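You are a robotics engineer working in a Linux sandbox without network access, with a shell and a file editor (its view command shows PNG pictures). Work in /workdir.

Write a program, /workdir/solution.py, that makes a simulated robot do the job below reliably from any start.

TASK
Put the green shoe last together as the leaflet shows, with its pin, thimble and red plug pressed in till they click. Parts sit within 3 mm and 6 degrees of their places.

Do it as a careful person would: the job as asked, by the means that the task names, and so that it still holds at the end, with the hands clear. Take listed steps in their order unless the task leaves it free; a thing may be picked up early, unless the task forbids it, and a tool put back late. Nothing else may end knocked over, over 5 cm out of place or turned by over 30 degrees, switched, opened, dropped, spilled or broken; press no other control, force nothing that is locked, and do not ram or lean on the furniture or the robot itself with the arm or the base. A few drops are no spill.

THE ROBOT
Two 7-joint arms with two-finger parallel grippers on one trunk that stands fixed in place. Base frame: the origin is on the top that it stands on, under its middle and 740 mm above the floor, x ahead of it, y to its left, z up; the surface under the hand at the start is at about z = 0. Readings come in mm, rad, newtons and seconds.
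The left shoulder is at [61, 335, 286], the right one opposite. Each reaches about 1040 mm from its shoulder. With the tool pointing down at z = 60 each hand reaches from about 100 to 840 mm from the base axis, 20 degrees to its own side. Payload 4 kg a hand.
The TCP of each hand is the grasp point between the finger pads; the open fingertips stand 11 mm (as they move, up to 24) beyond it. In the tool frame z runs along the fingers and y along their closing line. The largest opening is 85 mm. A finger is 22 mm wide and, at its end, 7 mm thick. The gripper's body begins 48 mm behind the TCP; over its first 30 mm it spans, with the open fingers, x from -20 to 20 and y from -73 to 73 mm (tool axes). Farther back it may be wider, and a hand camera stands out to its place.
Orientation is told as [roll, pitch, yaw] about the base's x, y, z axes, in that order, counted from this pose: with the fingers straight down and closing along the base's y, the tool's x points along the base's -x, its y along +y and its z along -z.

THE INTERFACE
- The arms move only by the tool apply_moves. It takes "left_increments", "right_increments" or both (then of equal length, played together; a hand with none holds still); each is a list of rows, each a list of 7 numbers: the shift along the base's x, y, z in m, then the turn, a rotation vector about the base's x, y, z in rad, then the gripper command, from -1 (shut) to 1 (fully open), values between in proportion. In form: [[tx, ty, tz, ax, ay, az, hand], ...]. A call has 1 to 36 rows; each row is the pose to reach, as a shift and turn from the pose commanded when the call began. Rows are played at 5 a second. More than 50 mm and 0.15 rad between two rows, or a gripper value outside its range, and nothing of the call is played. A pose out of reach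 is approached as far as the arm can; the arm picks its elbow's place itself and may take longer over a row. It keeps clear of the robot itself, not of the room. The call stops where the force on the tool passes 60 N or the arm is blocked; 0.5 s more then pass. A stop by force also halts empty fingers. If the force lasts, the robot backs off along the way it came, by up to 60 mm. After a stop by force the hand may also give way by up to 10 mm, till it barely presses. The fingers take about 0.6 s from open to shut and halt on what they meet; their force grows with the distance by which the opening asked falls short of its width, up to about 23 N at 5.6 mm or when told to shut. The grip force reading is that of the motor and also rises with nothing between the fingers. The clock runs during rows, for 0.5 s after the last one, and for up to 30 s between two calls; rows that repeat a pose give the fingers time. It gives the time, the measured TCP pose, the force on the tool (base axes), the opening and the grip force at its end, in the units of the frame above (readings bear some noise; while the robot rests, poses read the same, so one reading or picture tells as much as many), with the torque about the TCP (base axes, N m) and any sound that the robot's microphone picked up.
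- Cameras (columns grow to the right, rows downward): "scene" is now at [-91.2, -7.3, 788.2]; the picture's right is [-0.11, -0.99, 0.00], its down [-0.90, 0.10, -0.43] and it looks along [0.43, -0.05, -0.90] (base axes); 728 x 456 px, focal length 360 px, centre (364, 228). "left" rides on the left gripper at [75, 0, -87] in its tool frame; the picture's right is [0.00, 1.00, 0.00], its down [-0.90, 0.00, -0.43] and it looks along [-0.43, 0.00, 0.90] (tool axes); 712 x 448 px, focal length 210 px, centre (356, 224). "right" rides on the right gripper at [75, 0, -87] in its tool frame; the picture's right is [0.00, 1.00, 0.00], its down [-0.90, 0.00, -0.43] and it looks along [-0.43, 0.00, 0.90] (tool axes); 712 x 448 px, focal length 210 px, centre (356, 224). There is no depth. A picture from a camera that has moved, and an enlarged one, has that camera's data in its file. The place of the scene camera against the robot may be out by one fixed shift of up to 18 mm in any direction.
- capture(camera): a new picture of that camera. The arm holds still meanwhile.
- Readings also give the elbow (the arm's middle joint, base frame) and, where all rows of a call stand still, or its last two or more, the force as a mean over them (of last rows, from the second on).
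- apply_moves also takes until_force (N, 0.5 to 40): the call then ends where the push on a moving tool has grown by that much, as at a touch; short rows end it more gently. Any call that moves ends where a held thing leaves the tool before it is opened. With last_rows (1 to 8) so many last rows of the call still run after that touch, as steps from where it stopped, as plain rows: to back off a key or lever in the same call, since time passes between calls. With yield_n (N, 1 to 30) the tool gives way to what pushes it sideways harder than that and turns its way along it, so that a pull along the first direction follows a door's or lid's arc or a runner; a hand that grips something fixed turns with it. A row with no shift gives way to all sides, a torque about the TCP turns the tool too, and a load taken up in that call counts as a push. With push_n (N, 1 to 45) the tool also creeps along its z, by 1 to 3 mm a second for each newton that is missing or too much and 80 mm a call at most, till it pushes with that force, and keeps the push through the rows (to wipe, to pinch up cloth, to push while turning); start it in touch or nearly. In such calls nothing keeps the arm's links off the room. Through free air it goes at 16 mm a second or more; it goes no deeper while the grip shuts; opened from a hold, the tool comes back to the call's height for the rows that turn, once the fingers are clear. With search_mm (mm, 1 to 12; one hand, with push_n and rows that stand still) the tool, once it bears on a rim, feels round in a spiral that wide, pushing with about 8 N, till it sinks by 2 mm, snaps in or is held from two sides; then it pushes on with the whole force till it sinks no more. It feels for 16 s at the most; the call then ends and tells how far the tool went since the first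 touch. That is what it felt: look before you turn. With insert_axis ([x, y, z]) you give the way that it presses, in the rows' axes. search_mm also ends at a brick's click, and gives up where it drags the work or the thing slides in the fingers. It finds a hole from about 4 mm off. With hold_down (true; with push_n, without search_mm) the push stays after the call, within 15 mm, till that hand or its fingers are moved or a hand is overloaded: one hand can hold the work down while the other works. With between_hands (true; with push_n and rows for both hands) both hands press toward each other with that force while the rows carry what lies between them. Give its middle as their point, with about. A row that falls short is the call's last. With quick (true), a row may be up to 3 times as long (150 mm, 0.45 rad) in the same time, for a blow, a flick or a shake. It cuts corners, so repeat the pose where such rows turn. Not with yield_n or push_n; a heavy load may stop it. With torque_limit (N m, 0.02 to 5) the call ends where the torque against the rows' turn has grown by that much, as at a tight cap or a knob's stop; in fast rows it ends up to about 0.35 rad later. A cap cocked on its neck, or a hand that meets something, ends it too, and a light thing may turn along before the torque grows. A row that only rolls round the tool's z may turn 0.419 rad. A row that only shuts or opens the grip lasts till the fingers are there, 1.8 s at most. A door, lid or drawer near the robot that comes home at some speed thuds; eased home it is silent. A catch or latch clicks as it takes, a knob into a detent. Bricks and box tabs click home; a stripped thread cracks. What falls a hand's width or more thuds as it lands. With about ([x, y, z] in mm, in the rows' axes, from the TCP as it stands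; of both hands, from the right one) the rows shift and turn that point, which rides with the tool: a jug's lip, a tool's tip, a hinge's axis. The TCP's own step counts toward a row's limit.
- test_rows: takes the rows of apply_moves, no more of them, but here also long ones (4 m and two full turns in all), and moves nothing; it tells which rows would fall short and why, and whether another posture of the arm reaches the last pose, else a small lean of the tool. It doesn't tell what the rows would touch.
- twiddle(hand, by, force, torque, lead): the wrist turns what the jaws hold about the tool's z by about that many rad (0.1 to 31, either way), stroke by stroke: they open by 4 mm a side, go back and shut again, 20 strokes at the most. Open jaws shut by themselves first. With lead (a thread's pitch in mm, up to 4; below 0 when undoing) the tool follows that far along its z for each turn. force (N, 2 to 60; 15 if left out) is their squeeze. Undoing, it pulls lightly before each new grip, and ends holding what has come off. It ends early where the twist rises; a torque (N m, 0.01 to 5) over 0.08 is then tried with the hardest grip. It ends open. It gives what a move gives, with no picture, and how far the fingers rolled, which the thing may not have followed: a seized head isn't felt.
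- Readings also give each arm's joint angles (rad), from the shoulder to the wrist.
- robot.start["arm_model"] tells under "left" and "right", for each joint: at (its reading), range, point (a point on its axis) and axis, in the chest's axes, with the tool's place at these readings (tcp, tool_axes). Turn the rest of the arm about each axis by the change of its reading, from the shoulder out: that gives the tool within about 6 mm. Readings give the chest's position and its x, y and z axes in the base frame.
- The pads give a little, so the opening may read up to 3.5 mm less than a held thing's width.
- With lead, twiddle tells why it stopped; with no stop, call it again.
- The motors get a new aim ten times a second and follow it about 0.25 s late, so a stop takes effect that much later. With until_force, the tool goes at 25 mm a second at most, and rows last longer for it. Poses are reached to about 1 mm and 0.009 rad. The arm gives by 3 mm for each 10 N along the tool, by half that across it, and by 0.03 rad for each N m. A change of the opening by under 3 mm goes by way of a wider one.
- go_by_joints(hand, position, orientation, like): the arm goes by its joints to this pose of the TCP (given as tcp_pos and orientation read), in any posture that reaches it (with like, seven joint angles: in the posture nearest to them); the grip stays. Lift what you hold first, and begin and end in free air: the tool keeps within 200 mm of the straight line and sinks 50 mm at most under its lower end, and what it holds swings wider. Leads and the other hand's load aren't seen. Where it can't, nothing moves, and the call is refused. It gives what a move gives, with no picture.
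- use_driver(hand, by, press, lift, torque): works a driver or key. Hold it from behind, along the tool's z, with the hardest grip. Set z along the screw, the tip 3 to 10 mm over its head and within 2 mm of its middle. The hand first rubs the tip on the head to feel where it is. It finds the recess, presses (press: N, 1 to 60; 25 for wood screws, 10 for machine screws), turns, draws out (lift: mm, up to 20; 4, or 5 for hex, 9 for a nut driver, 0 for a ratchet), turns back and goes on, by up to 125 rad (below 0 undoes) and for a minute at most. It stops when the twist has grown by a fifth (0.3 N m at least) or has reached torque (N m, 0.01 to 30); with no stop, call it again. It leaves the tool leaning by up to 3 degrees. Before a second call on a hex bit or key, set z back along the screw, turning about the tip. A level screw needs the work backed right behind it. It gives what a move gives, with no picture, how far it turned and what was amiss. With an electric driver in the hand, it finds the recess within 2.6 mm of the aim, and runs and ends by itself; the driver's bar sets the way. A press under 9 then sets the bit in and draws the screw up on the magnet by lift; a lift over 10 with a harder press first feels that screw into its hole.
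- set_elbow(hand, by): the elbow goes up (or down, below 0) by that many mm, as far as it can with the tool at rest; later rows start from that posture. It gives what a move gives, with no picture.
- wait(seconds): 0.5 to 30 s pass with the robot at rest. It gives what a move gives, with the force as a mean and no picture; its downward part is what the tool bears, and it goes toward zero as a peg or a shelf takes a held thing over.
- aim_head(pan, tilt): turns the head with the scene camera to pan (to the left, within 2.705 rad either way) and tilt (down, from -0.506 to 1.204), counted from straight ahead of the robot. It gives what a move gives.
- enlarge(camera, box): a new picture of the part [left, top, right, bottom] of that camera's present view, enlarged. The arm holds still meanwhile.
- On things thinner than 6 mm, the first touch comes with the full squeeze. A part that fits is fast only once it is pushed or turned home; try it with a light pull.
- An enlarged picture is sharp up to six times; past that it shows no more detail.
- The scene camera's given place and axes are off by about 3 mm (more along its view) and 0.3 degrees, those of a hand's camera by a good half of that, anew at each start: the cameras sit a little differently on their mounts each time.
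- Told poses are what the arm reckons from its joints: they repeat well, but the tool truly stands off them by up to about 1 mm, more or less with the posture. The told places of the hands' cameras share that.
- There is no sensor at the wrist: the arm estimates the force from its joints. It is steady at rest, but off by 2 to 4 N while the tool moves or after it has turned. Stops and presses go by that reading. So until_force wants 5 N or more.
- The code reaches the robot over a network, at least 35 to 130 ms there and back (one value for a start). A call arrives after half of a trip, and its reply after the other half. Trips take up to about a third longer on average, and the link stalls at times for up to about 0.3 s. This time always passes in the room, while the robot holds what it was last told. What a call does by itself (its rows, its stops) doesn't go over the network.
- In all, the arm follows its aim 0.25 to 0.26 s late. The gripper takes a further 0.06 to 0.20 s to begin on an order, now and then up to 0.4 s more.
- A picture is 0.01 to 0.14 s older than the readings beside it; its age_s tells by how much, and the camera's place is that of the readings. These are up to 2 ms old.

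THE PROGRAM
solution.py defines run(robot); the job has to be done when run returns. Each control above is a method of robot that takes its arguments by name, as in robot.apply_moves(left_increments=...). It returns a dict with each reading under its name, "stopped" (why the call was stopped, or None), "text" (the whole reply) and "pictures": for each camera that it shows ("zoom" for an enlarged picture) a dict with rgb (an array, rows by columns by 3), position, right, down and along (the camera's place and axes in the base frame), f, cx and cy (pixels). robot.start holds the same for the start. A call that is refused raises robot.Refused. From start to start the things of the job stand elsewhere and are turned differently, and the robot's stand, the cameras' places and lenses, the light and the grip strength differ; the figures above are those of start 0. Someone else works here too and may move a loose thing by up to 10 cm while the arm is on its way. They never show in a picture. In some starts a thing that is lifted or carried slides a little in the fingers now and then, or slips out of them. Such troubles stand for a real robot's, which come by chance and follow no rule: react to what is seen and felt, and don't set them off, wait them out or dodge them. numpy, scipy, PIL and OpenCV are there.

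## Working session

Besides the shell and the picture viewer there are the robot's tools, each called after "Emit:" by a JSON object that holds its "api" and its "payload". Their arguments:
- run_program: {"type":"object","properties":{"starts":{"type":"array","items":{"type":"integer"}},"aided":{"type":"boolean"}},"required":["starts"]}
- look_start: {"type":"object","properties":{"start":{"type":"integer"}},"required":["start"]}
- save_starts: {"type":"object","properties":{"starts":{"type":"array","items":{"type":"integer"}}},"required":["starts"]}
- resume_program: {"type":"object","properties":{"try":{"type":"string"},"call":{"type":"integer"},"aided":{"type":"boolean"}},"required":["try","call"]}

Start 0 reads:
time: 0.0
left_tcp_pos: [440.8, 130.4, 264.7]
left_orientation: [0.0, 0.002, 0.004]
left_force: [0.0, 0.0, 0.0]
left_ft_torque: [0.0, 0.0, 0.0]
left_gripper_width: 85.1
left_grip_force: 0.0
left_joint angles: [0.112, 0.38, -0.522, 1.583, 0.197, 1.234, 2.471]
left_elbow: [213.1, 319.0, 677.9]
right_tcp_pos: [507.6, -369.4, 259.4]
right_orientation: [0.0, -0.002, 0.0]
right_force: [0.0, 0.0, 0.0]
right_ft_torque: [0.0, 0.0, 0.0]
right_gripper_width: 85.1
right_grip_force: 0.0
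right_joint angles: [0.578, 0.513, 1.047, 1.574, -0.456, 1.319, -2.613]
right_elbow: [242.0, -222.1, 650.1]
chest position: [-0.1, -0.0, 285.6]
chest axes: [[1.0, 0.0004, 0.0], [-0.0004, 1.0, 0.0], [0.0, 0.0, 1.0]]
head pan, tilt: [-0.106, 1.124]
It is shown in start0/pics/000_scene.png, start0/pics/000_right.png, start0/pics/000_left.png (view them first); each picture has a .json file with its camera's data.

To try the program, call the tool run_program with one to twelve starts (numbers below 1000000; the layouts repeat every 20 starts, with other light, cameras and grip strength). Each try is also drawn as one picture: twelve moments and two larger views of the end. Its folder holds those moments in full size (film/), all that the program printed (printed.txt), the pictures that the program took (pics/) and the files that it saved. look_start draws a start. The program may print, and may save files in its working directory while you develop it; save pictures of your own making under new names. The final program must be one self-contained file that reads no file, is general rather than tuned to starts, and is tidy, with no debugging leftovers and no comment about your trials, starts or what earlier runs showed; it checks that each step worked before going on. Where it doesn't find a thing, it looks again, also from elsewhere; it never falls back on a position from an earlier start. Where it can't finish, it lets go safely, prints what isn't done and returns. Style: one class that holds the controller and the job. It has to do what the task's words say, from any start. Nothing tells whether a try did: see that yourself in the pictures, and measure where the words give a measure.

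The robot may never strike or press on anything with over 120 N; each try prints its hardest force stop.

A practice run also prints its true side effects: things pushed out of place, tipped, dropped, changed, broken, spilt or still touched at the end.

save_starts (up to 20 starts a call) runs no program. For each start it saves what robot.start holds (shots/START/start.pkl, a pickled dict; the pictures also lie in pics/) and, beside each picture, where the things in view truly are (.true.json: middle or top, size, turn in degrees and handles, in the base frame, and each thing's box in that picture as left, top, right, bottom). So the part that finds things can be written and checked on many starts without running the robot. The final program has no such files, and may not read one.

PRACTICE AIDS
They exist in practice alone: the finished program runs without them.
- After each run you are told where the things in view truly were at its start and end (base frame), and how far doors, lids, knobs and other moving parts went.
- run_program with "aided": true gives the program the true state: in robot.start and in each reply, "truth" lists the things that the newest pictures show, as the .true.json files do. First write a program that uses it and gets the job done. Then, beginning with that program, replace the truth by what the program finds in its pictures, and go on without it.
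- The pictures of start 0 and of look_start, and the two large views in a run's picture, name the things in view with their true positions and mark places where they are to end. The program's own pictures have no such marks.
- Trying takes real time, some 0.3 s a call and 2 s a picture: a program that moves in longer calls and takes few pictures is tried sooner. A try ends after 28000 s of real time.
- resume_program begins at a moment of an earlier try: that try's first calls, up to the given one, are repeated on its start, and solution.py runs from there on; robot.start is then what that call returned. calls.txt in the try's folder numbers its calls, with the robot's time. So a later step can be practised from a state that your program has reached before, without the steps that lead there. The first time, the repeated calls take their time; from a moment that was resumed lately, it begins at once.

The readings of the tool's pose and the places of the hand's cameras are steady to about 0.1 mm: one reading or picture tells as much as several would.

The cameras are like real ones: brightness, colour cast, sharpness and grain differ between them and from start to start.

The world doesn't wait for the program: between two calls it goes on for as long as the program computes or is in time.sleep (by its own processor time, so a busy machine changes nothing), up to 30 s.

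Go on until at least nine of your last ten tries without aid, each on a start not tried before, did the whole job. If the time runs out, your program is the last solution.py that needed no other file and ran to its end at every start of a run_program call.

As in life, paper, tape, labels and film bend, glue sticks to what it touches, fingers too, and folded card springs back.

```bash
cd /workdir; ls -laR . | head -50; for f in start0/pics/*.json; do echo $f; cat $f; echo; done; nproc; free -g; python3 -V
```

```text
.:
total 16
drwxr-xr-x  4 agent agent 4096 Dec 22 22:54 .
drwxr-xr-x 22 root  root  4096 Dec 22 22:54 ..
drwxr-xr-x  2 agent agent 4096 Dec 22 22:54 pics
drwxr-xr-x  3 agent agent 4096 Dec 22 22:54 start0

./pics:
total 8
drwxr-xr-x 2 agent agent 4096 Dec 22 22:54 .
drwxr-xr-x 4 agent agent 4096 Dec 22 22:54 ..

./start0:
total 12
drwxr-xr-x 3 agent agent 4096 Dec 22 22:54 .
drwxr-xr-x 4 agent agent 4096 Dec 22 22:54 ..
drwxr-xr-x 2 agent agent 4096 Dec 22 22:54 pics

./start0/pics:
total 1196
drwxr-xr-x 2 agent agent   4096 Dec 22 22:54 .
drwxr-xr-x 3 agent agent   4096 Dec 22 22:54 ..
-rw-r--r-- 1 agent agent    192 Jan  1  1970 000_left.json
-rw-r--r-- 1 agent agent 393135 Jan  1  1970 000_left.png
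-rw-r--r-- 1 agent agent    189 Jan  1  1970 000_right.json
-rw-r--r-- 1 agent agent 323404 Jan  1  1970 000_right.png
-rw-r--r-- 1 agent agent    194 Jan  1  1970 000_scene.json
-rw-r--r-- 1 agent agent 486584 Jan  1  1970 000_scene.png
start0/pics/000_left.json
{"position": [366.3, 130.8, 353.7], "right": [-0.0028, 1.0, 0.0002], "down": [0.9035, 0.0023, 0.4284], "along": [0.4284, 0.0013, -0.9035], "f": 210.4, "cx": 356.0, "cy": 224.0, "age_s": 0.023}
start0/pics/000_right.json
{"position": [432.1, -369.7, 346.1], "right": [-0.0002, 1.0, 0.0], "down": [0.9021, 0.0001, 0.4314], "along": [0.4314, 0.0001, -0.9021], "f": 210.4, "cx": 356.0, "cy": 224.0, "age_s": 0.04}
start0/pics/000_scene.json
{"position": [-91.2, -7.3, 788.2], "right": [-0.1053, -0.9944, 0.0], "down": [-0.8969, 0.095, -0.4319], "along": [0.4295, -0.0455, -0.9019], "f": 360.2, "cx": 364.0, "cy": 228.0, "age_s": 0.047}
2
               total        used        free      shared  buff/cache   available
Mem:               3           0           3           0           0           3
Swap:              0           0           0
Python 3.13.15
```

View /workdir/start0/pics/000_scene.png

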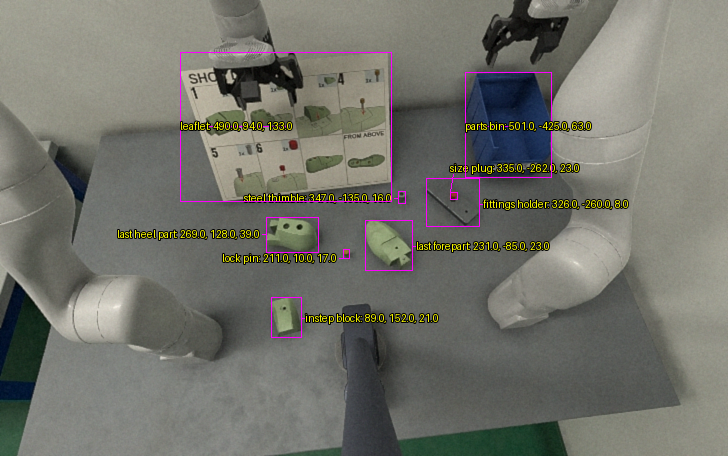

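View /workdir/start0/pics/000_left.png

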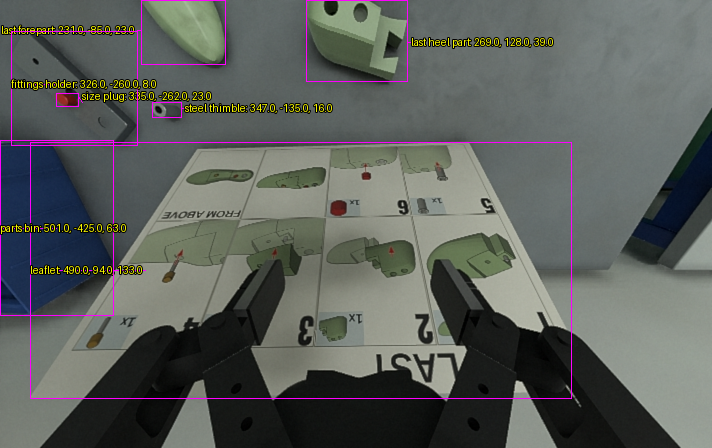

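View /workdir/start0/pics/000_right.png

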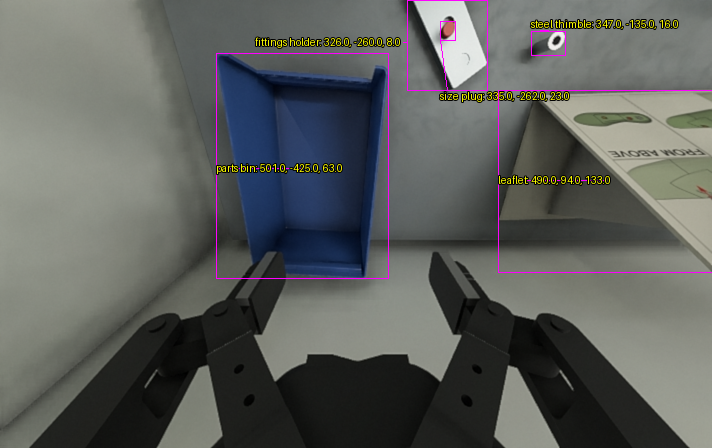

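Emit:
{"api": "save_starts", "payload": {"starts": [0,1,2,3,4,5,6,7,8,9,10,11,12,13,14,15,16,17,18,19]}}

```text
shots/0: start.pkl, pics/000_scene.true.json, pics/000_right.true.json, pics/000_left.true.json
shots/1: start.pkl, pics/000_scene.true.json, pics/000_right.true.json, pics/000_left.true.json
shots/2: start.pkl, pics/000_scene.true.json, pics/000_right.true.json, pics/000_left.true.json
shots/3: start.pkl, pics/000_scene.true.json, pics/000_right.true.json, pics/000_left.true.json
shots/4: start.pkl, pics/000_scene.true.json, pics/000_right.true.json, pics/000_left.true.json
shots/5: start.pkl, pics/000_scene.true.json, pics/000_right.true.json, pics/000_left.true.json
shots/6: start.pkl, pics/000_scene.true.json, pics/000_right.true.json, pics/000_left.true.json
shots/7: start.pkl, pics/000_scene.true.json, pics/000_right.true.json, pics/000_left.true.json
shots/8: start.pkl, pics/000_scene.true.json, pics/000_right.true.json, pics/000_left.true.json
shots/9: start.pkl, pics/000_scene.true.json, pics/000_right.true.json, pics/000_left.true.json
shots/10: start.pkl, pics/000_scene.true.json, pics/000_right.true.json, pics/000_left.true.json
shots/11: start.pkl, pics/000_scene.true.json, pics/000_right.true.json, pics/000_left.true.json
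shots/12: start.pkl, pics/000_scene.true.json, pics/000_right.true.json, pics/000_left.true.json
shots/13: start.pkl, pics/000_scene.true.json, pics/000_right.true.json, pics/000_left.true.json
shots/14: start.pkl, pics/000_scene.true.json, pics/000_right.true.json, pics/000_left.true.json
shots/15: start.pkl, pics/000_scene.true.json, pics/000_right.true.json, pics/000_left.true.json
shots/16: start.pkl, pics/000_scene.true.json, pics/000_right.true.json, pics/000_left.true.json
shots/17: start.pkl, pics/000_scene.true.json, pics/000_right.true.json, pics/000_left.true.json
shots/18: start.pkl, pics/000_scene.true.json, pics/000_right.true.json, pics/000_left.true.json
shots/19: start.pkl, pics/000_scene.true.json, pics/000_right.true.json, pics/000_left.true.json
```

```bash
cd /workdir; ls -R shots/0; cat shots/0/pics/000_scene.true.json; python3 -c "
import pickle
s=pickle.load(open('shots/0/start.pkl','rb'))
for k,v in s.items():
    if k=='pictures':
        for c,p in v.items(): print(c,{a:(b if a!='rgb' else b.shape) for a,b in p.items()})
    else: print(k,':',v)
"; pip list 2>/dev/null
```

```text
shots/0:
pics
start.pkl

shots/0/pics:
000_left.json
000_left.png
000_left.true.json
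000_right.json
000_right.png
000_right.true.json
000_scene.json
000_scene.png
000_scene.true.json
{"time_s": 0.0, "things": [{"name": "last forepart", "centre": [231.0, -85.0, 23.0], "size": [136.0, 75.0, 45.0], "yaw": 24.0, "tilt": 0, "foot_top_z": [0.0, 45.0], "box": [365, 220, 412, 270]}, {"name": "last heel part", "centre": [269.0, 128.0, 39.0], "size": [109.0, 63.0, 78.0], "yaw": 78.0, "tilt": 0, "foot_top_z": [0.0, 78.0], "box": [266, 217, 318, 252]}, {"name": "instep block", "centre": [89.0, 152.0, 21.0], "size": [76.0, 54.0, 42.0], "yaw": 9.0, "tilt": 0, "foot_top_z": [0.0, 42.0], "box": [271, 297, 301, 337]}, {"name": "lock pin", "centre": [211.0, 10.0, 17.0], "size": [13.0, 13.0, 34.0], "yaw": 41.0, "tilt": 0, "foot_top_z": [0.0, 34.0], "box": [343, 249, 349, 258]}, {"name": "steel thimble", "centre": [347.0, -135.0, 16.0], "size": [18.0, 18.0, 32.0], "yaw": -42.0, "tilt": 0, "foot_top_z": [0.0, 32.0], "box": [398, 191, 405, 203]}, {"name": "size plug", "centre": [335.0, -262.0, 23.0], "size": [14.0, 14.0, 13.0], "yaw": -79.0, "tilt": 0, "foot_top_z": [16.0, 29.0], "box": [450, 192, 457, 199]}, {"name": "leaflet", "centre": [490.0, 94.0, 133.0], "size": [420.0, 193.0, 265.0], "yaw": -89.0, "tilt": 0, "foot_top_z": [0.0, 265.0], "box": [180, 52, 391, 201]}, {"name": "parts bin", "centre": [501.0, -425.0, 63.0], "size": [150.0, 235.0, 125.0], "yaw": -94.0, "tilt": 0, "foot_top_z": [0.0, 125.0], "handles": [[387.0, -417.0, 65.0]], "box": [465, 72, 551, 177]}, {"name": "fittings holder", "centre": [326.0, -260.0, 8.0], "size": [48.0, 132.0, 16.0], "yaw": -54.0, "tilt": 0, "foot_top_z": [0.0, 16.0], "box": [426, 178, 479, 226]}]}stopped : None
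text : time: 0.0
left_tcp_pos: [440.8, 130.4, 264.7]
left_orientation: [0.0, 0.002, 0.004]
left_force: [0.0, 0.0, 0.0]
left_ft_torque: [0.0, 0.0, 0.0]
left_gripper_width: 85.1
left_grip_force: 0.0
left_joint angles: [0.112, 0.38, -0.522, 1.583, 0.197, 1.234, 2.471]
left_elbow: [213.1, 319.0, 677.9]
right_tcp_pos: [507.6, -369.4, 259.4]
right_orientation: [0.0, -0.002, 0.0]
right_force: [0.0, 0.0, 0.0]
right_ft_torque: [0.0, 0.0, 0.0]
right_gripper_width: 85.1
right_grip_force: 0.0
right_joint angles: [0.578, 0.513, 1.047, 1.574, -0.456, 1.319, -2.613]
right_elbow: [242.0, -222.1, 650.1]
chest position: [-0.1, -0.0, 285.6]
chest axes: [[1.0, 0.0004, 0.0], [-0.0004, 1.0, 0.0], [0.0, 0.0, 1.0]]
head pan, tilt: [-0.106, 1.124]
time : 0.0
left_tcp_pos : [440.8, 130.4, 264.7]
left_orientation : [0.0, 0.002, 0.004]
left_force : [0.0, 0.0, 0.0]
left_ft_torque : [0.0, 0.0, 0.0]
left_gripper_width : 85.1
left_grip_force : 0.0
left_joint angles : [0.112, 0.38, -0.522, 1.583, 0.197, 1.234, 2.471]
left_elbow : [213.1, 319.0, 677.9]
right_tcp_pos : [507.6, -369.4, 259.4]
right_orientation : [0.0, -0.002, 0.0]
right_force : [0.0, 0.0, 0.0]
right_ft_torque : [0.0, 0.0, 0.0]
right_gripper_width : 85.1
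right_grip_force : 0.0
right_joint angles : [0.578, 0.513, 1.047, 1.574, -0.456, 1.319, -2.613]
right_elbow : [242.0, -222.1, 650.1]
chest position : [-0.1, -0.0, 285.6]
chest axes : [[1.0, 0.0004, 0.0], [-0.0004, 1.0, 0.0], [0.0, 0.0, 1.0]]
head pan, tilt : [-0.106, 1.124]
scene {'position': array([-91.2,  -7.3, 788.2]), 'right': array([-0.1053, -0.9944,  0.    ]), 'down': array([-0.8969,  0.095 , -0.4319]), 'along': array([ 0.4295, -0.0455, -0.9019]), 'f': 360.2, 'cx': 364.0, 'cy': 228.0, 'age_s': 0.047, 'rgb': (456, 728, 3)}
right {'position': array([ 432.1, -369.7,  346.1]), 'right': array([-2.e-04,  1.e+00,  0.e+00]), 'down': array([9.021e-01, 1.000e-04, 4.314e-01]), 'along': array([ 4.314e-01,  1.000e-04, -9.021e-01]), 'f': 210.4, 'cx': 356.0, 'cy': 224.0, 'age_s': 0.04, 'rgb': (448, 712, 3)}
left {'position': array([366.3, 130.8, 353.7]), 'right': array([-2.8e-03,  1.0e+00,  2.0e-04]), 'down': array([0.9035, 0.0023, 0.4284]), 'along': array([ 0.4284,  0.0013, -0.9035]), 'f': 210.4, 'cx': 356.0, 'cy': 224.0, 'age_s': 0.023, 'rgb': (448, 712, 3)}
arm_model : {'left': {'at': [0.11118, 0.37978, -0.52203, 1.58354, 0.19635, 1.23308, 2.47121], 'range': [[-3.05433, 3.05433], [-2.19911, 2.19911], [-3.05433, 3.05433], [0.03491, 2.53073], [-3.05433, 3.05433], [-2.04204, 2.04204], [-3.05433, 3.05433]], 'point': [[60.0, 330.0, -128.3], [60.6, 335.3, 0.0], [138.8, 333.0, 195.4], [212.8, 319.2, 392.0], [363.5, 192.2, 323.7], [441.8, 130.2, 288.4], [441.3, 130.2, 120.9]], 'axis': [[0.0, 0.0, -1.0], [0.111, 0.9938, 0.0], [0.3685, -0.0412, 0.9287], [0.5564, 0.8101, -0.1849], [0.7399, -0.5843, -0.3333], [0.6195, 0.785, -0.0009], [-0.0022, 0.0006, -1.0]], 'slides': [False, False, False, False, False, False, False], 'tcp': [441.0, 130.3, -21.1], 'tool_axes': [[-1.0, -0.0024, 0.0022],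 [-0.0024, 1.0, 0.0006], [-0.0022, 0.0006, -1.0]]}, 'right': {'at': [0.57718, 0.51278, 1.04632, 1.57394, -0.45501, 1.31895, -2.61328], 'range': [[-3.05433, 3.05433], [-2.19911, 2.19911], [-3.05433, 3.05433], [0.03491, 2.53073], [-3.05433, 3.05433], [-2.04204, 2.04204], [-3.05433, 3.05433]], 'point': [[60.0, -330.0, -128.3], [62.9, -334.5, 0.0], [152.9, -283.5, 183.4], [241.7, -221.9, 364.0], [418.4, -318.4, 309.5], [507.1, -369.9, 283.2], [507.4, -369.7, 115.7]], 'axis': [[0.0, 0.0, 1.0], [-0.5456, 0.838, 0.0], [-0.4112, -0.2677, -0.8714], [0.3589, 0.8311, -0.4247], [-0.8366, 0.4882, 0.2484], [0.5042, 0.8636, 0.001], [-0.0011, -0.0005, 1.0]], 'slides': [False, False, False, False, False, False, False], 'tcp': [507.5, -369.6, -26.3], 'tool_axes': [[-1.0, 0.0002, -0.0011], [0.0002, 1.0, 0.0005], [0.0011, 0.0005, -1.0]]}}
```

```bash
cd /workdir; python3 -c "
import json,pickle
for i in range(20):
    t=json.load(open(f'shots/{i}/pics/000_scene.true.json'))
    s=pickle.load(open(f'shots/{i}/start.pkl','rb'))
    print(i, s['left_tcp_pos'], s['right_tcp_pos'], s['pictures']['scene']['position'], s['head pan, tilt'],s['chest position'])
    for th in t['things']:
        print('   ',th['name'],th['centre'],th['size'],th['yaw'],th['tilt'])
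"
python3 -c "
from PIL import Image
W,H=728,456
for k in range(2):
  im=Image.new('RGB',(W*3,H*4))
  for i in range(10):
    im.paste(Image.open(f'shots/{i+k*10}/pics/000_scene.png'),((i%3)*W,(i//3)*H))
  im.save(f'/tmp/m{k}.png')
"
```

```text
0 [440.8, 130.4, 264.7] [507.6, -369.4, 259.4] [-91.2  -7.3 788.2] [-0.106, 1.124] [-0.1, -0.0, 285.6]
    last forepart [231.0, -85.0, 23.0] [136.0, 75.0, 45.0] 24.0 0
    last heel part [269.0, 128.0, 39.0] [109.0, 63.0, 78.0] 78.0 0
    instep block [89.0, 152.0, 21.0] [76.0, 54.0, 42.0] 9.0 0
    lock pin [211.0, 10.0, 17.0] [13.0, 13.0, 34.0] 41.0 0
    steel thimble [347.0, -135.0, 16.0] [18.0, 18.0, 32.0] -42.0 0
    size plug [335.0, -262.0, 23.0] [14.0, 14.0, 13.0] -79.0 0
    leaflet [490.0, 94.0, 133.0] [420.0, 193.0, 265.0] -89.0 0
    parts bin [501.0, -425.0, 63.0] [150.0, 235.0, 125.0] -94.0 0
    fittings holder [326.0, -260.0, 8.0] [48.0, 132.0, 16.0] -54.0 0
1 [427.9, 167.9, 292.4] [482.9, -248.6, 255.6] [-85.7   5.  792.6] [0.068, 1.063] [0.2, 0.1, 285.6]
    last forepart [265.0, -20.0, 23.0] [136.0, 75.0, 45.0] 54.0 0
    last heel part [446.0, 115.0, 39.0] [109.0, 63.0, 78.0] 89.0 0
    instep block [308.0, 247.0, 21.0] [76.0, 54.0, 42.0] -56.0 0
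    lock pin [429.0, -39.0, 17.0] [13.0, 13.0, 34.0] 148.0 0
    steel thimble [263.0, -303.0, 16.0] [18.0, 18.0, 32.0] 26.0 0
    size plug [419.0, -348.0, 7.0] [14.0, 14.0, 13.0] -76.0 0
    fittings holder [376.0, -220.0, 8.0] [48.0, 132.0, 16.0] -90.0 0
    parts bin [601.0, -425.0, 63.0] [150.0, 235.0, 125.0] -94.0 0
    leaflet [603.0, 5.0, 133.0] [420.0, 193.0, 265.0] -90.0 0
2 [541.2, 49.2, 306.4] [503.1, -507.2, 262.0] [-89.9  17.8 790.7] [0.248, 1.089] [0.2, -0.1, 285.7]
    last forepart [176.0, -189.0, 23.0] [136.0, 75.0, 45.0] 143.0 0
    last heel part [180.0, -3.0, 39.0] [109.0, 63.0, 78.0] 61.0 0
    instep block [403.0, 193.0, 21.0] [76.0, 54.0, 42.0] 112.0 0
    lock pin [337.0, -200.0, 17.0] [13.0, 13.0, 34.0] 35.0 0
    steel thimble [310.0, -160.0, 16.0] [18.0, 18.0, 32.0] 50.0 0
    size plug [424.0, -311.0, 7.0] [14.0, 14.0, 13.0] -179.0 0
    parts bin [551.0, -575.0, 63.0] [150.0, 235.0, 125.0] -94.0 0
    leaflet [562.0, -129.0, 133.0] [420.0, 193.0, 265.0] -87.0 0
    fittings holder [326.0, -370.0, 8.0] [48.0, 132.0, 16.0] -90.0 0
3 [537.5, 82.2, 303.0] [495.3, -317.9, 291.5] [-82.8  -1.5 795.1] [-0.019, 1.028] [-0.0, 0.0, 285.6]
    last forepart [232.0, -223.0, 23.0] [136.0, 75.0, 45.0] -93.0 0
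    last heel part [263.0, 22.0, 39.0] [109.0, 63.0, 78.0] -17.0 0
    instep block [218.0, 252.0, 21.0] [76.0, 54.0, 42.0] 157.0 0
    lock pin [486.0, -267.0, 17.0] [13.0, 13.0, 34.0] -1.0 0
    steel thimble [379.0, -48.0, 16.0] [18.0, 18.0, 32.0] -129.0 0
    size plug [177.0, -372.0, 7.0] [14.0, 14.0, 13.0] -166.0 0
    leaflet [551.0, 1.0, 133.0] [420.0, 193.0, 265.0] -90.0 0
    fittings holder [326.0, -370.0, 8.0] [48.0, 132.0, 16.0] -90.0 0
    parts bin [551.0, -575.0, 63.0] [150.0, 235.0, 125.0] -94.0 0
4 [435.6, 146.2, 274.9] [450.1, -305.0, 280.0] [-99.1 -26.8 786.1] [-0.414, 1.155] [0.0, -0.0, 285.9]
    last forepart [210.0, -59.0, 23.0] [136.0, 75.0, 45.0] -175.0 0
    last heel part [71.0, 118.0, 39.0] [109.0, 63.0, 78.0] 82.0 0
    instep block [188.0, 139.0, 21.0] [76.0, 54.0, 42.0] -57.0 0
    lock pin [254.0, -164.0, 17.0] [13.0, 13.0, 34.0] -35.0 0
    steel thimble [5.0, -91.0, 16.0] [18.0, 18.0, 32.0] -39.0 0
    size plug [88.0, -142.0, 7.0] [14.0, 14.0, 13.0] 38.0 0
    leaflet [412.0, -1.0, 133.0] [420.0, 193.0, 265.0] -88.0 0
    parts bin [401.0, -475.0, 63.0] [150.0, 235.0, 125.0] -94.0 0
    fittings holder [176.0, -270.0, 8.0] [48.0, 132.0, 16.0] -90.0 0
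5 [450.6, 92.7, 317.4] [421.9, -342.8, 304.3] [-99.1 -13.7 783.2] [-0.22, 1.201] [-0.0, 0.0, 285.6]
    last forepart [249.0, -122.0, 23.0] [136.0, 75.0, 45.0] 115.0 0
    last heel part [188.0, 64.0, 39.0] [109.0, 63.0, 78.0] -31.0 0
    instep block [356.0, 228.0, 21.0] [76.0, 54.0, 42.0] 78.0 0
    steel thimble [178.0, -267.0, 16.0] [18.0, 18.0, 32.0] 48.0 0
    size plug [349.0, -104.0, 7.0] [14.0, 14.0, 13.0] -58.0 0
    leaflet [487.0, -50.0, 133.0] [420.0, 193.0, 265.0] -87.0 0
    fittings holder [276.0, -320.0, 8.0] [48.0, 132.0, 16.0] -90.0 0
    parts bin [501.0, -525.0, 63.0] [150.0, 235.0, 125.0] -94.0 0
6 [538.7, 72.6, 354.3] [441.7, -317.0, 294.6] [-82.4 -24.3 799.4] [-0.302, 0.976] [-0.1, 0.0, 285.8]
    last forepart [325.0, -201.0, 23.0] [136.0, 75.0, 45.0] -6.0 0
    last heel part [207.0, 87.0, 39.0] [109.0, 63.0, 78.0] -177.0 0
    instep block [234.0, 203.0, 21.0] [76.0, 54.0, 42.0] 84.0 0
    lock pin [125.0, -182.0, 17.0] [13.0, 13.0, 34.0] -46.0 0
    steel thimble [236.0, 8.0, 16.0] [18.0, 18.0, 32.0] -7.0 0
    size plug [293.0, -14.0, 7.0] [14.0, 14.0, 13.0] -135.0 0
    leaflet [523.0, -80.0, 133.0] [420.0, 193.0, 265.0] -90.0 0
    fittings holder [276.0, -320.0, 8.0] [48.0, 132.0, 16.0] -90.0 0
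    parts bin [501.0, -525.0, 63.0] [150.0, 235.0, 125.0] -94.0 0
7 [420.4, 652.5, 286.8] [374.0, 40.8, 314.0] [-110.8   38.4  783.2] [0.661, 1.201] [-0.0, -0.0, 285.9]
    last forepart [71.0, 178.0, 23.0] [136.0, 75.0, 45.0] 82.0 0
    last heel part [201.0, 23.0, 39.0] [109.0, 63.0, 78.0] 94.0 0
    instep block [289.0, 367.0, 21.0] [76.0, 54.0, 42.0] -96.0 0
    lock pin [72.0, -145.0, 17.0] [13.0, 13.0, 34.0] -109.0 0
    steel thimble [40.0, 66.0, 16.0] [18.0, 18.0, 32.0] 14.0 0
    leaflet [370.0, 66.0, 133.0] [420.0, 193.0, 265.0] -92.0 0
    fittings holder [176.0, -170.0, 8.0] [48.0, 132.0, 16.0] -90.0 0
    pen pot [401.0, 1015.0, 49.0] [80.0, 80.0, 98.0] -90.0 0
8 [404.3, 218.9, 338.0] [412.2, -203.7, 349.7] [-84.5   5.7 793.8] [0.075, 1.047] [-0.1, -0.0, 285.6]
    last forepart [327.0, 9.0, 23.0] [136.0, 75.0, 45.0] -49.0 0
    last heel part [166.0, 35.0, 39.0] [109.0, 63.0, 78.0] 105.0 0
    instep block [197.0, 320.0, 21.0] [76.0, 54.0, 42.0] -104.0 0
    lock pin [323.0, -148.0, 17.0] [13.0, 13.0, 34.0] -82.0 0
    steel thimble [505.0, -316.0, 16.0] [18.0, 18.0, 32.0] 11.0 0
    size plug [554.0, -160.0, 7.0] [14.0, 14.0, 13.0] 23.0 0
    leaflet [566.0, 87.0, 133.0] [420.0, 193.0, 265.0] -98.0 0
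    fittings holder [376.0, -220.0, 8.0] [48.0, 132.0, 16.0] -90.0 0
    parts bin [601.0, -425.0, 63.0] [150.0, 235.0, 125.0] -94.0 0
9 [373.1, 49.4, 318.7] [411.5, -355.5, 336.2] [-99.8   4.2 781.8] [0.07, 1.223] [0.1, 0.1, 286.1]
    last forepart [144.0, -32.0, 23.0] [136.0, 75.0, 45.0] -128.0 0
    last heel part [193.0, 209.0, 39.0] [109.0, 63.0, 78.0] 112.0 0
    instep block [7.0, 172.0, 21.0] [76.0, 54.0, 42.0] -63.0 0
    lock pin [281.0, -169.0, 17.0] [13.0, 13.0, 34.0] -74.0 0
    steel thimble [74.0, -210.0, 16.0] [18.0, 18.0, 32.0] -29.0 0
    size plug [321.0, -160.0, 7.0] [14.0, 14.0, 13.0] -34.0 0
    leaflet [370.0, 85.0, 133.0] [420.0, 193.0, 265.0] -93.0 0
    parts bin [401.0, -425.0, 63.0] [150.0, 235.0, 125.0] -94.0 0
    fittings holder [176.0, -220.0, 8.0] [48.0, 132.0, 16.0] -90.0 0
10 [412.0, 204.3, 291.5] [433.5, -152.9, 353.9] [-91.2   6.9 788.1] [0.099, 1.126] [0.1, 0.1, 285.8]
    last forepart [398.0, 53.0, 23.0] [136.0, 75.0, 45.0] 86.0 0
    last heel part [410.0, 291.0, 39.0] [109.0, 63.0, 78.0] 100.0 0
    instep block [226.0, 210.0, 21.0] [76.0, 54.0, 42.0] 132.0 0
    lock pin [268.0, -182.0, 17.0] [13.0, 13.0, 34.0] -19.0 0
    steel thimble [264.0, -251.0, 16.0] [18.0, 18.0, 32.0] 77.0 0
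    size plug [307.0, -61.0, 7.0] [14.0, 14.0, 13.0] -77.0 180
    leaflet [570.0, 84.0, 133.0] [420.0, 193.0, 265.0] -89.0 0
    fittings holder [264.0, -117.0, 8.0] [48.0, 132.0, 16.0] -93.0 0
    parts bin [551.0, -375.0, 63.0] [150.0, 235.0, 125.0] -94.0 0
11 [430.8, 161.2, 289.9] [434.3, -150.8, 291.8] [-85.8   5.2 792.6] [0.07, 1.063] [-0.2, -0.0, 285.8]
    last forepart [340.0, 47.0, 23.0] [136.0, 75.0, 45.0] 175.0 0
    last heel part [329.0, 283.0, 39.0] [109.0, 63.0, 78.0] 152.0 0
    instep block [375.0, 161.0, 21.0] [76.0, 54.0, 42.0] 167.0 0
    lock pin [258.0, -223.0, 17.0] [13.0, 13.0, 34.0] -96.0 0
    steel thimble [358.0, -256.0, 16.0] [18.0, 18.0, 32.0] 22.0 0
    size plug [371.0, -114.0, 7.0] [14.0, 14.0, 13.0] -127.0 0
    leaflet [573.0, 70.0, 133.0] [420.0, 193.0, 265.0] -90.0 0
    fittings holder [326.0, -170.0, 8.0] [48.0, 132.0, 16.0] -90.0 0
    parts bin [551.0, -375.0, 63.0] [150.0, 235.0, 125.0] -94.0 0
12 [434.6, 150.1, 272.6] [482.3, -250.7, 330.0] [-98.5  10.9 783.2] [0.176, 1.201] [0.1, -0.1, 286.0]
    last forepart [295.0, -37.0, 23.0] [136.0, 75.0, 45.0] 71.0 0
    last heel part [370.0, 261.0, 39.0] [109.0, 63.0, 78.0] -152.0 0
    instep block [299.0, 132.0, 21.0] [76.0, 54.0, 42.0] 6.0 0
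    lock pin [374.0, -351.0, 17.0] [13.0, 13.0, 34.0] 56.0 0
    steel thimble [291.0, -142.0, 16.0] [18.0, 18.0, 32.0] 150.0 0
    size plug [152.0, -221.0, 7.0] [14.0, 14.0, 13.0] -155.0 0
    leaflet [573.0, -30.0, 133.0] [420.0, 193.0, 265.0] -90.0 0
    fittings holder [326.0, -270.0, 8.0] [48.0, 132.0, 16.0] -90.0 0
    parts bin [551.0, -475.0, 63.0] [150.0, 235.0, 125.0] -94.0 0
13 [376.3, -8.0, 269.6] [411.5, -354.5, 280.4] [-93.4  18.7 788.2] [0.274, 1.124] [0.1, -0.1, 285.8]
    last forepart [149.0, -123.0, 23.0] [136.0, 75.0, 45.0] -116.0 0
    last heel part [42.0, 204.0, 39.0] [109.0, 63.0, 78.0] 87.0 0
    instep block [235.0, 129.0, 21.0] [76.0, 54.0, 42.0] -127.0 0
    lock pin [127.0, 16.0, 17.0] [13.0, 13.0, 34.0] 98.0 0
    steel thimble [376.0, -265.0, 16.0] [18.0, 18.0, 32.0] 156.0 0
    size plug [152.0, -232.0, 7.0] [14.0, 14.0, 13.0] -92.0 0
    leaflet [461.0, 23.0, 133.0] [420.0, 193.0, 265.0] -75.0 0
    parts bin [501.0, -475.0, 63.0] [150.0, 235.0, 125.0] -94.0 0
    fittings holder [276.0, -270.0, 8.0] [48.0, 132.0, 16.0] -90.0 0
14 [491.9, 351.2, 342.5] [371.5, -60.7, 277.7] [-108.8   35.7  783.2] [0.607, 1.201] [-0.1, -0.1, 285.9]
    last forepart [163.0, -20.0, 23.0] [136.0, 75.0, 45.0] 149.0 0
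    last heel part [184.0, 202.0, 39.0] [109.0, 63.0, 78.0] -27.0 0
    instep block [184.0, 404.0, 21.0] [76.0, 54.0, 42.0] -72.0 0
    lock pin [55.0, -60.0, 17.0] [13.0, 13.0, 34.0] -133.0 0
    steel thimble [292.0, -173.0, 16.0] [18.0, 18.0, 32.0] 52.0 0
    size plug [250.0, -126.0, 7.0] [14.0, 14.0, 13.0] -79.0 0
    leaflet [389.0, 143.0, 133.0] [420.0, 193.0, 265.0] -83.0 0
    fittings holder [176.0, -220.0, 8.0] [48.0, 132.0, 16.0] -90.0 0
    parts bin [401.0, -425.0, 63.0] [150.0, 235.0, 125.0] -94.0 0
15 [449.2, 100.4, 280.0] [472.6, -268.1, 264.0] [-79.2 -27.4 804. ] [-0.326, 0.92] [0.2, -0.1, 285.7]
    last forepart [291.0, -70.0, 23.0] [136.0, 75.0, 45.0] -138.0 0
    last heel part [376.0, 112.0, 39.0] [109.0, 63.0, 78.0] -35.0 0
    instep block [237.0, 247.0, 21.0] [76.0, 54.0, 42.0] -25.0 0
    lock pin [433.0, -138.0, 17.0] [13.0, 13.0, 34.0] -152.0 0
    steel thimble [461.0, -233.0, 16.0] [18.0, 18.0, 32.0] -160.0 0
    size plug [281.0, -226.0, 7.0] [14.0, 14.0, 13.0] 82.0 0
    fittings holder [376.0, -320.0, 8.0] [48.0, 132.0, 16.0] -90.0 0
    leaflet [623.0, -80.0, 133.0] [420.0, 193.0, 265.0] -90.0 0
    parts bin [601.0, -525.0, 63.0] [150.0, 235.0, 125.0] -94.0 0
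16 [376.5, -8.8, 348.5] [493.8, -567.4, 254.9] [-93.2 -14.6 787.6] [-0.215, 1.134] [-0.0, 0.1, 285.9]
    last forepart [320.0, -168.0, 23.0] [136.0, 75.0, 45.0] -88.0 0
    last heel part [304.0, 87.0, 39.0] [109.0, 63.0, 78.0] -102.0 0
    instep block [171.0, -15.0, 21.0] [76.0, 54.0, 42.0] -138.0 0
    lock pin [406.0, -182.0, 17.0] [13.0, 13.0, 34.0] -5.0 0
    steel thimble [227.0, -234.0, 16.0] [18.0, 18.0, 32.0] 62.0 0
    size plug [428.0, -316.0, 7.0] [14.0, 14.0, 13.0] -25.0 0
    parts bin [551.0, -575.0, 63.0] [150.0, 235.0, 125.0] -94.0 0
    leaflet [573.0, -130.0, 133.0] [420.0, 193.0, 265.0] -90.0 0
    fittings holder [326.0, -370.0, 8.0] [48.0, 132.0, 16.0] -90.0 0
17 [430.1, 160.4, 335.8] [425.4, -174.3, 346.0] [-91.3  29.7 793. ] [0.408, 1.058] [0.1, 0.1, 285.9]
    last forepart [263.0, -86.0, 23.0] [136.0, 75.0, 45.0] -33.0 0
    last heel part [274.0, 161.0, 39.0] [109.0, 63.0, 78.0] 113.0 0
    instep block [280.0, 333.0, 21.0] [76.0, 54.0, 42.0] 92.0 0
    lock pin [140.0, 46.0, 17.0] [13.0, 13.0, 34.0] -64.0 0
    steel thimble [462.0, -168.0, 16.0] [18.0, 18.0, 32.0] -9.0 0
    size plug [155.0, 90.0, 7.0] [14.0, 14.0, 13.0] 124.0 0
    leaflet [497.0, 101.0, 133.0] [420.0, 193.0, 265.0] -97.0 0
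    fittings holder [276.0, -220.0, 8.0] [48.0, 132.0, 16.0] -90.0 0
    parts bin [501.0, -425.0, 63.0] [150.0, 235.0, 125.0] -94.0 0
18 [452.6, 81.8, 281.8] [461.4, -288.2, 348.6] [-96.6  23.1 786.8] [0.349, 1.145] [0.1, -0.0, 285.7]
    last forepart [337.0, -93.0, 23.0] [136.0, 75.0, 45.0] 47.0 0
    last heel part [282.0, 84.0, 39.0] [109.0, 63.0, 78.0] 13.0 0
    instep block [425.0, 68.0, 21.0] [76.0, 54.0, 42.0] 3.0 0
    lock pin [451.0, -142.0, 17.0] [13.0, 13.0, 34.0] -29.0 0
    steel thimble [181.0, -191.0, 16.0] [18.0, 18.0, 32.0] 8.0 0
    size plug [210.0, -235.0, 7.0] [14.0, 14.0, 13.0] 72.0 0
    leaflet [623.0, -80.0, 133.0] [420.0, 193.0, 265.0] -90.0 0
    fittings holder [376.0, -320.0, 8.0] [48.0, 132.0, 16.0] -90.0 0
    parts bin [601.0, -525.0, 63.0] [150.0, 235.0, 125.0] -94.0 0
19 [455.0, 70.1, 259.8] [541.9, -383.1, 253.6] [-98.5  10.9 783.2] [0.176, 1.201] [-0.1, -0.1, 285.8]
    last forepart [322.0, -128.0, 23.0] [136.0, 75.0, 45.0] -32.0 0
    last heel part [292.0, 146.0, 39.0] [109.0, 63.0, 78.0] 142.0 0
    instep block [303.0, 325.0, 21.0] [76.0, 54.0, 42.0] -147.0 0
    lock pin [192.0, -114.0, 17.0] [13.0, 13.0, 34.0] 48.0 0
    steel thimble [358.0, -339.0, 16.0] [18.0, 18.0, 32.0] -97.0 0
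    size plug [314.0, -4.0, 7.0] [14.0, 14.0, 13.0] -129.0 0
    leaflet [523.0, -30.0, 133.0] [420.0, 193.0, 265.0] -90.0 0
    parts bin [501.0, -475.0, 63.0] [150.0, 235.0, 125.0] -94.0 0
    fittings holder [276.0, -270.0, 8.0] [48.0, 132.0, 16.0] -90.0 0
```

View /tmp/m0.png

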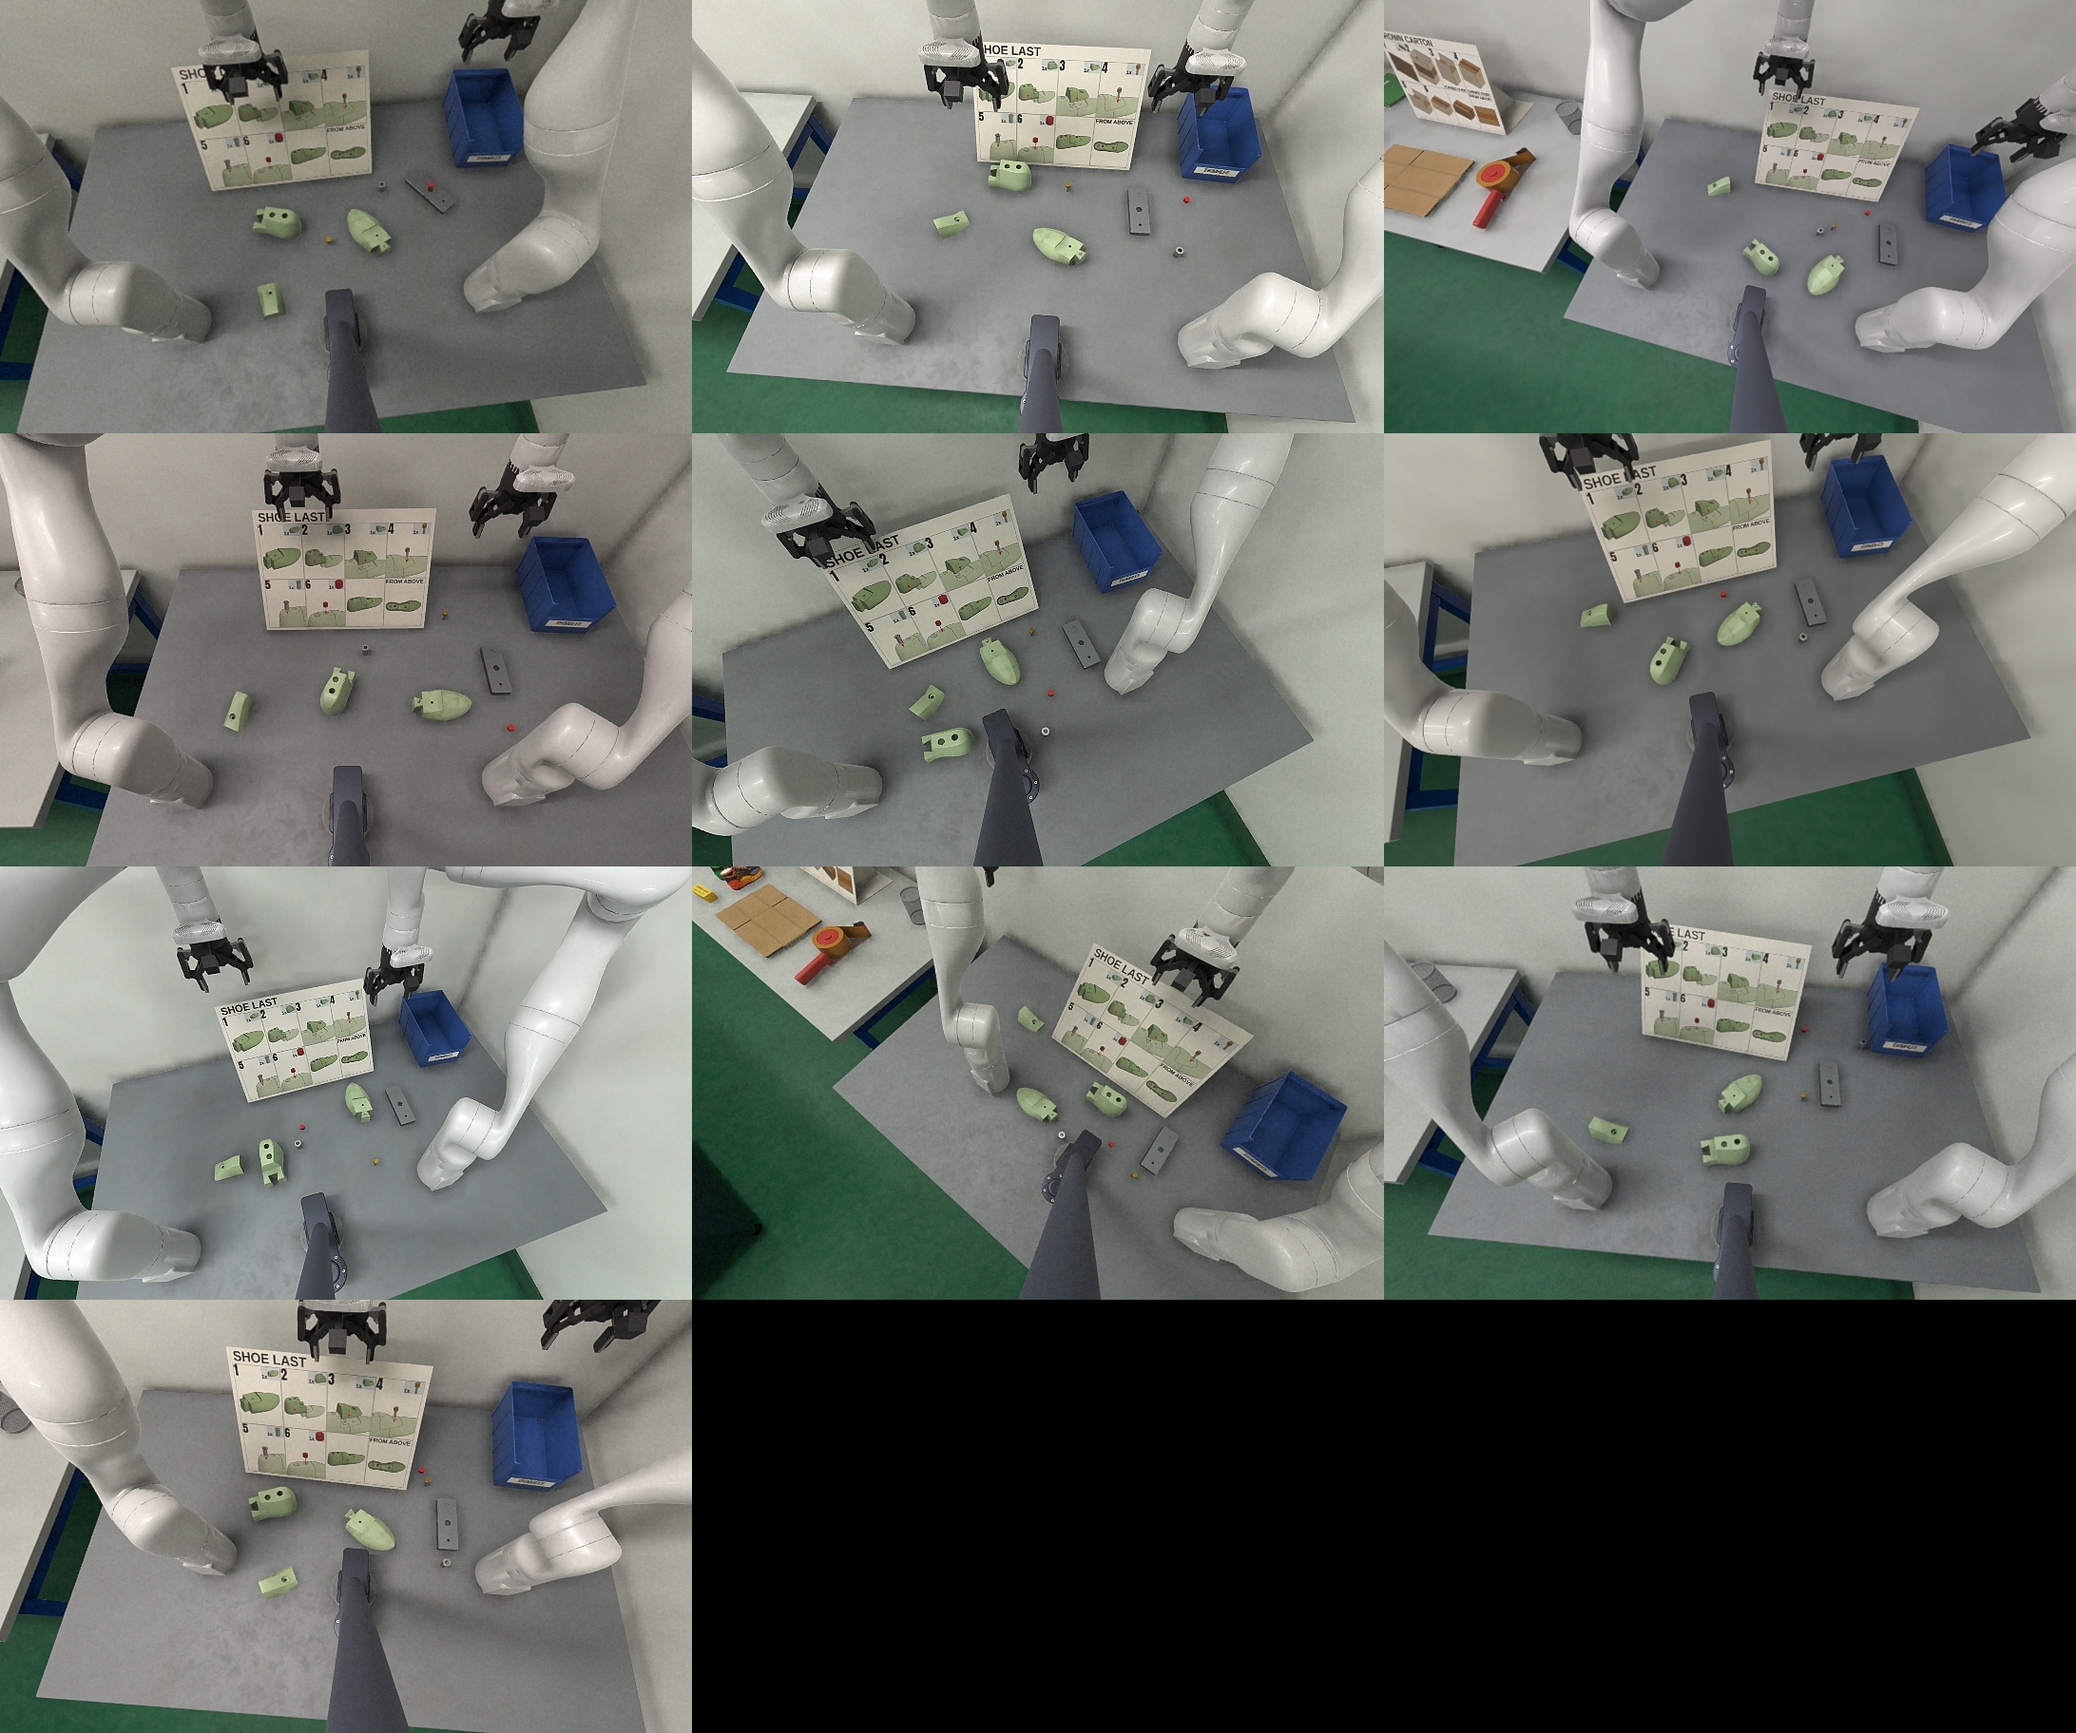

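```bash
cd /workdir; cat > solution.py <<'EOF'
import numpy as np
def run(robot):
    r = robot.apply_moves(left_increments=[[0,0.04*k,0.01*k,0,0,0,1] for k in range(1,6)])
    print(r['text'])
    print(r.keys(), r['pictures'].keys())
    for box in [[260,70,465,215],[262,90,365,155],[355,90,458,155],[270,145,365,210],[355,145,450,210],[315,235,395,305],[420,250,510,320],[215,260,285,325]]:
        r=robot.enlarge(camera='scene',box=box)
        p=r['pictures']['zoom']
        print({k:(v if k!='rgb' else v.shape) for k,v in p.items()})
    print(r['text'])
EOF
```

```text
(no output)
```

Emit:
{"api": "run_program", "payload": {"starts": [3], "aided": true}}

```text
start 3: the program ran to its end; ended at 3 s after 9 calls; force stops 0; side effects: none; picture: runs/002_start3/film.png
truly, at the start (base frame, mm): last forepart middle [232.0, -223.0, 23.0], turned -93.0 degrees; last heel part middle [263.0, 22.0, 39.0], turned -17.0 degrees; instep block middle [218.0, 252.0, 21.0], turned 157.0 degrees; lock pin middle [486.0, -267.0, 17.0], turned -1.0 degrees; steel thimble middle [379.0, -48.0, 16.0], turned -129.0 degrees; size plug middle [177.0, -372.0, 7.0], turned -166.0 degrees; leaflet middle [551.0, 1.0, 133.0], turned -90.0 degrees; fittings holder middle [326.0, -370.0, 8.0], turned -90.0 degrees; parts bin middle [551.0, -575.0, 63.0], turned -94.0 degrees
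truly, at the end (base frame, mm): last forepart middle [232.0, -223.0, 23.0], turned -93.0 degrees; last heel part middle [263.0, 22.0, 39.0], turned -17.0 degrees; instep block middle [218.0, 252.0, 21.0], turned 157.0 degrees; lock pin middle [486.0, -267.0, 17.0], turned -1.0 degrees; steel thimble middle [379.0, -48.0, 16.0], turned -129.0 degrees; size plug middle [177.0, -372.0, 7.0], turned -166.0 degrees; fittings holder middle [326.0, -370.0, 8.0], turned -90.0 degrees; parts bin middle [551.0, -575.0, 63.0], turned -94.0 degrees; leaflet middle [551.0, 1.0, 133.0], turned -90.0 degrees
pos', 'left_orientation', 'left_force', 'left_ft_torque', 'left_gripper_width', 'left_grip_force', 'left_joint angles', 'left_elbow', 'right_tcp_pos', 'right_orientation', 'right_force', 'right_ft_torque', 'right_gripper_width', 'right_grip_force', 'right_joint angles', 'right_elbow', "left joints allow a turn about the tool's z of", 'chest position', 'chest axes', 'head pan, tilt', 'truth', 'pictures']) dict_keys([])
{'position': array([-82.8,  -1.5, 795.1]), 'right': array([-0.0194, -0.9998,  0.    ]), 'down': array([-0.8564,  0.0166, -0.516 ]), 'along': array([ 0.5159, -0.01  , -0.8566]), 'f': 1165.5, 'cx': 368.7, 'cy': 496.9, 'age_s': 0.042, 'rgb': (456, 728, 3)}
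{'position': array([-82.8,  -1.5, 795.1]), 'right': array([-0.0194, -0.9998,  0.    ]), 'down': array([-0.8564,  0.0166, -0.516 ]), 'along': array([ 0.5159, -0.01  , -0.8566]), 'f': 2599.9, 'cx': 718.3, 'cy': 968.1, 'age_s': 0.045, 'rgb': (456, 728, 3)}
{'position': array([-82.8,  -1.5, 795.1]), 'right': array([-0.0194, -0.9998,  0.    ]), 'down': array([-0.8564,  0.0166, -0.516 ]), 'along': array([ 0.5159, -0.01  , -0.8566]), 'f': 2599.9, 'cx': 65.8, 'cy': 968.1, 'age_s': 0.038, 'rgb': (456, 728, 3)}
{'position': array([-82.8,  -1.5, 795.1]), 'right': array([-0.0194, -0.9998,  0.    ]), 'down': array([-0.8564,  0.0166, -0.516 ]), 'along': array([ 0.5159, -0.01  , -0.8566]), 'f': 2599.9, 'cx': 690.2, 'cy': 582.3, 'age_s': 0.041, 'rgb': (456, 728, 3)}
{'position': array([-82.8,  -1.5, 795.1]), 'right': array([-0.0194, -0.9998,  0.    ]), 'down': array([-0.8564,  0.0166, -0.516 ]), 'along': array([ 0.5159, -0.01  , -0.8566]), 'f': 2599.9, 'cx': 93.9, 'cy': 582.3, 'age_s': 0.044, 'rgb': (456, 728, 3)}
{'position': array([-82.8,  -1.5, 795.1]), 'right': array([-0.0194, -0.9998,  0.    ]), 'down': array([-0.8564,  0.0166, -0.516 ]), 'along': array([ 0.5159, -0.01  , -0.8566]), 'f': 2414.2, 'cx': 422.6, 'cy': -45.6, 'age_s': 0.047, 'rgb': (456, 728, 3)}
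{'position': array([-82.8,  -1.5, 795.1]), 'right': array([-0.0194, -0.9998,  0.    ]), 'down': array([-0.8564,  0.0166, -0.516 ]), 'along': array([ 0.5159, -0.01  , -0.8566]), 'f': 2414.2, 'cx': -293.9, 'cy': -143.3, 'age_s': 0.05, 'rgb': (456, 728, 3)}
{'position': array([-82.8,  -1.5, 795.1]), 'right': array([-0.0194, -0.9998,  0.    ]), 'down': array([-0.8564,  0.0166, -0.516 ]), 'along': array([ 0.5159, -0.01  , -0.8566]), 'f': 2599.9, 'cx': 1163.8, 'cy': -224.5, 'age_s': 0.02, 'rgb': (456, 728, 3)}
7.02 times; it has an f, cx and cy of its own
```

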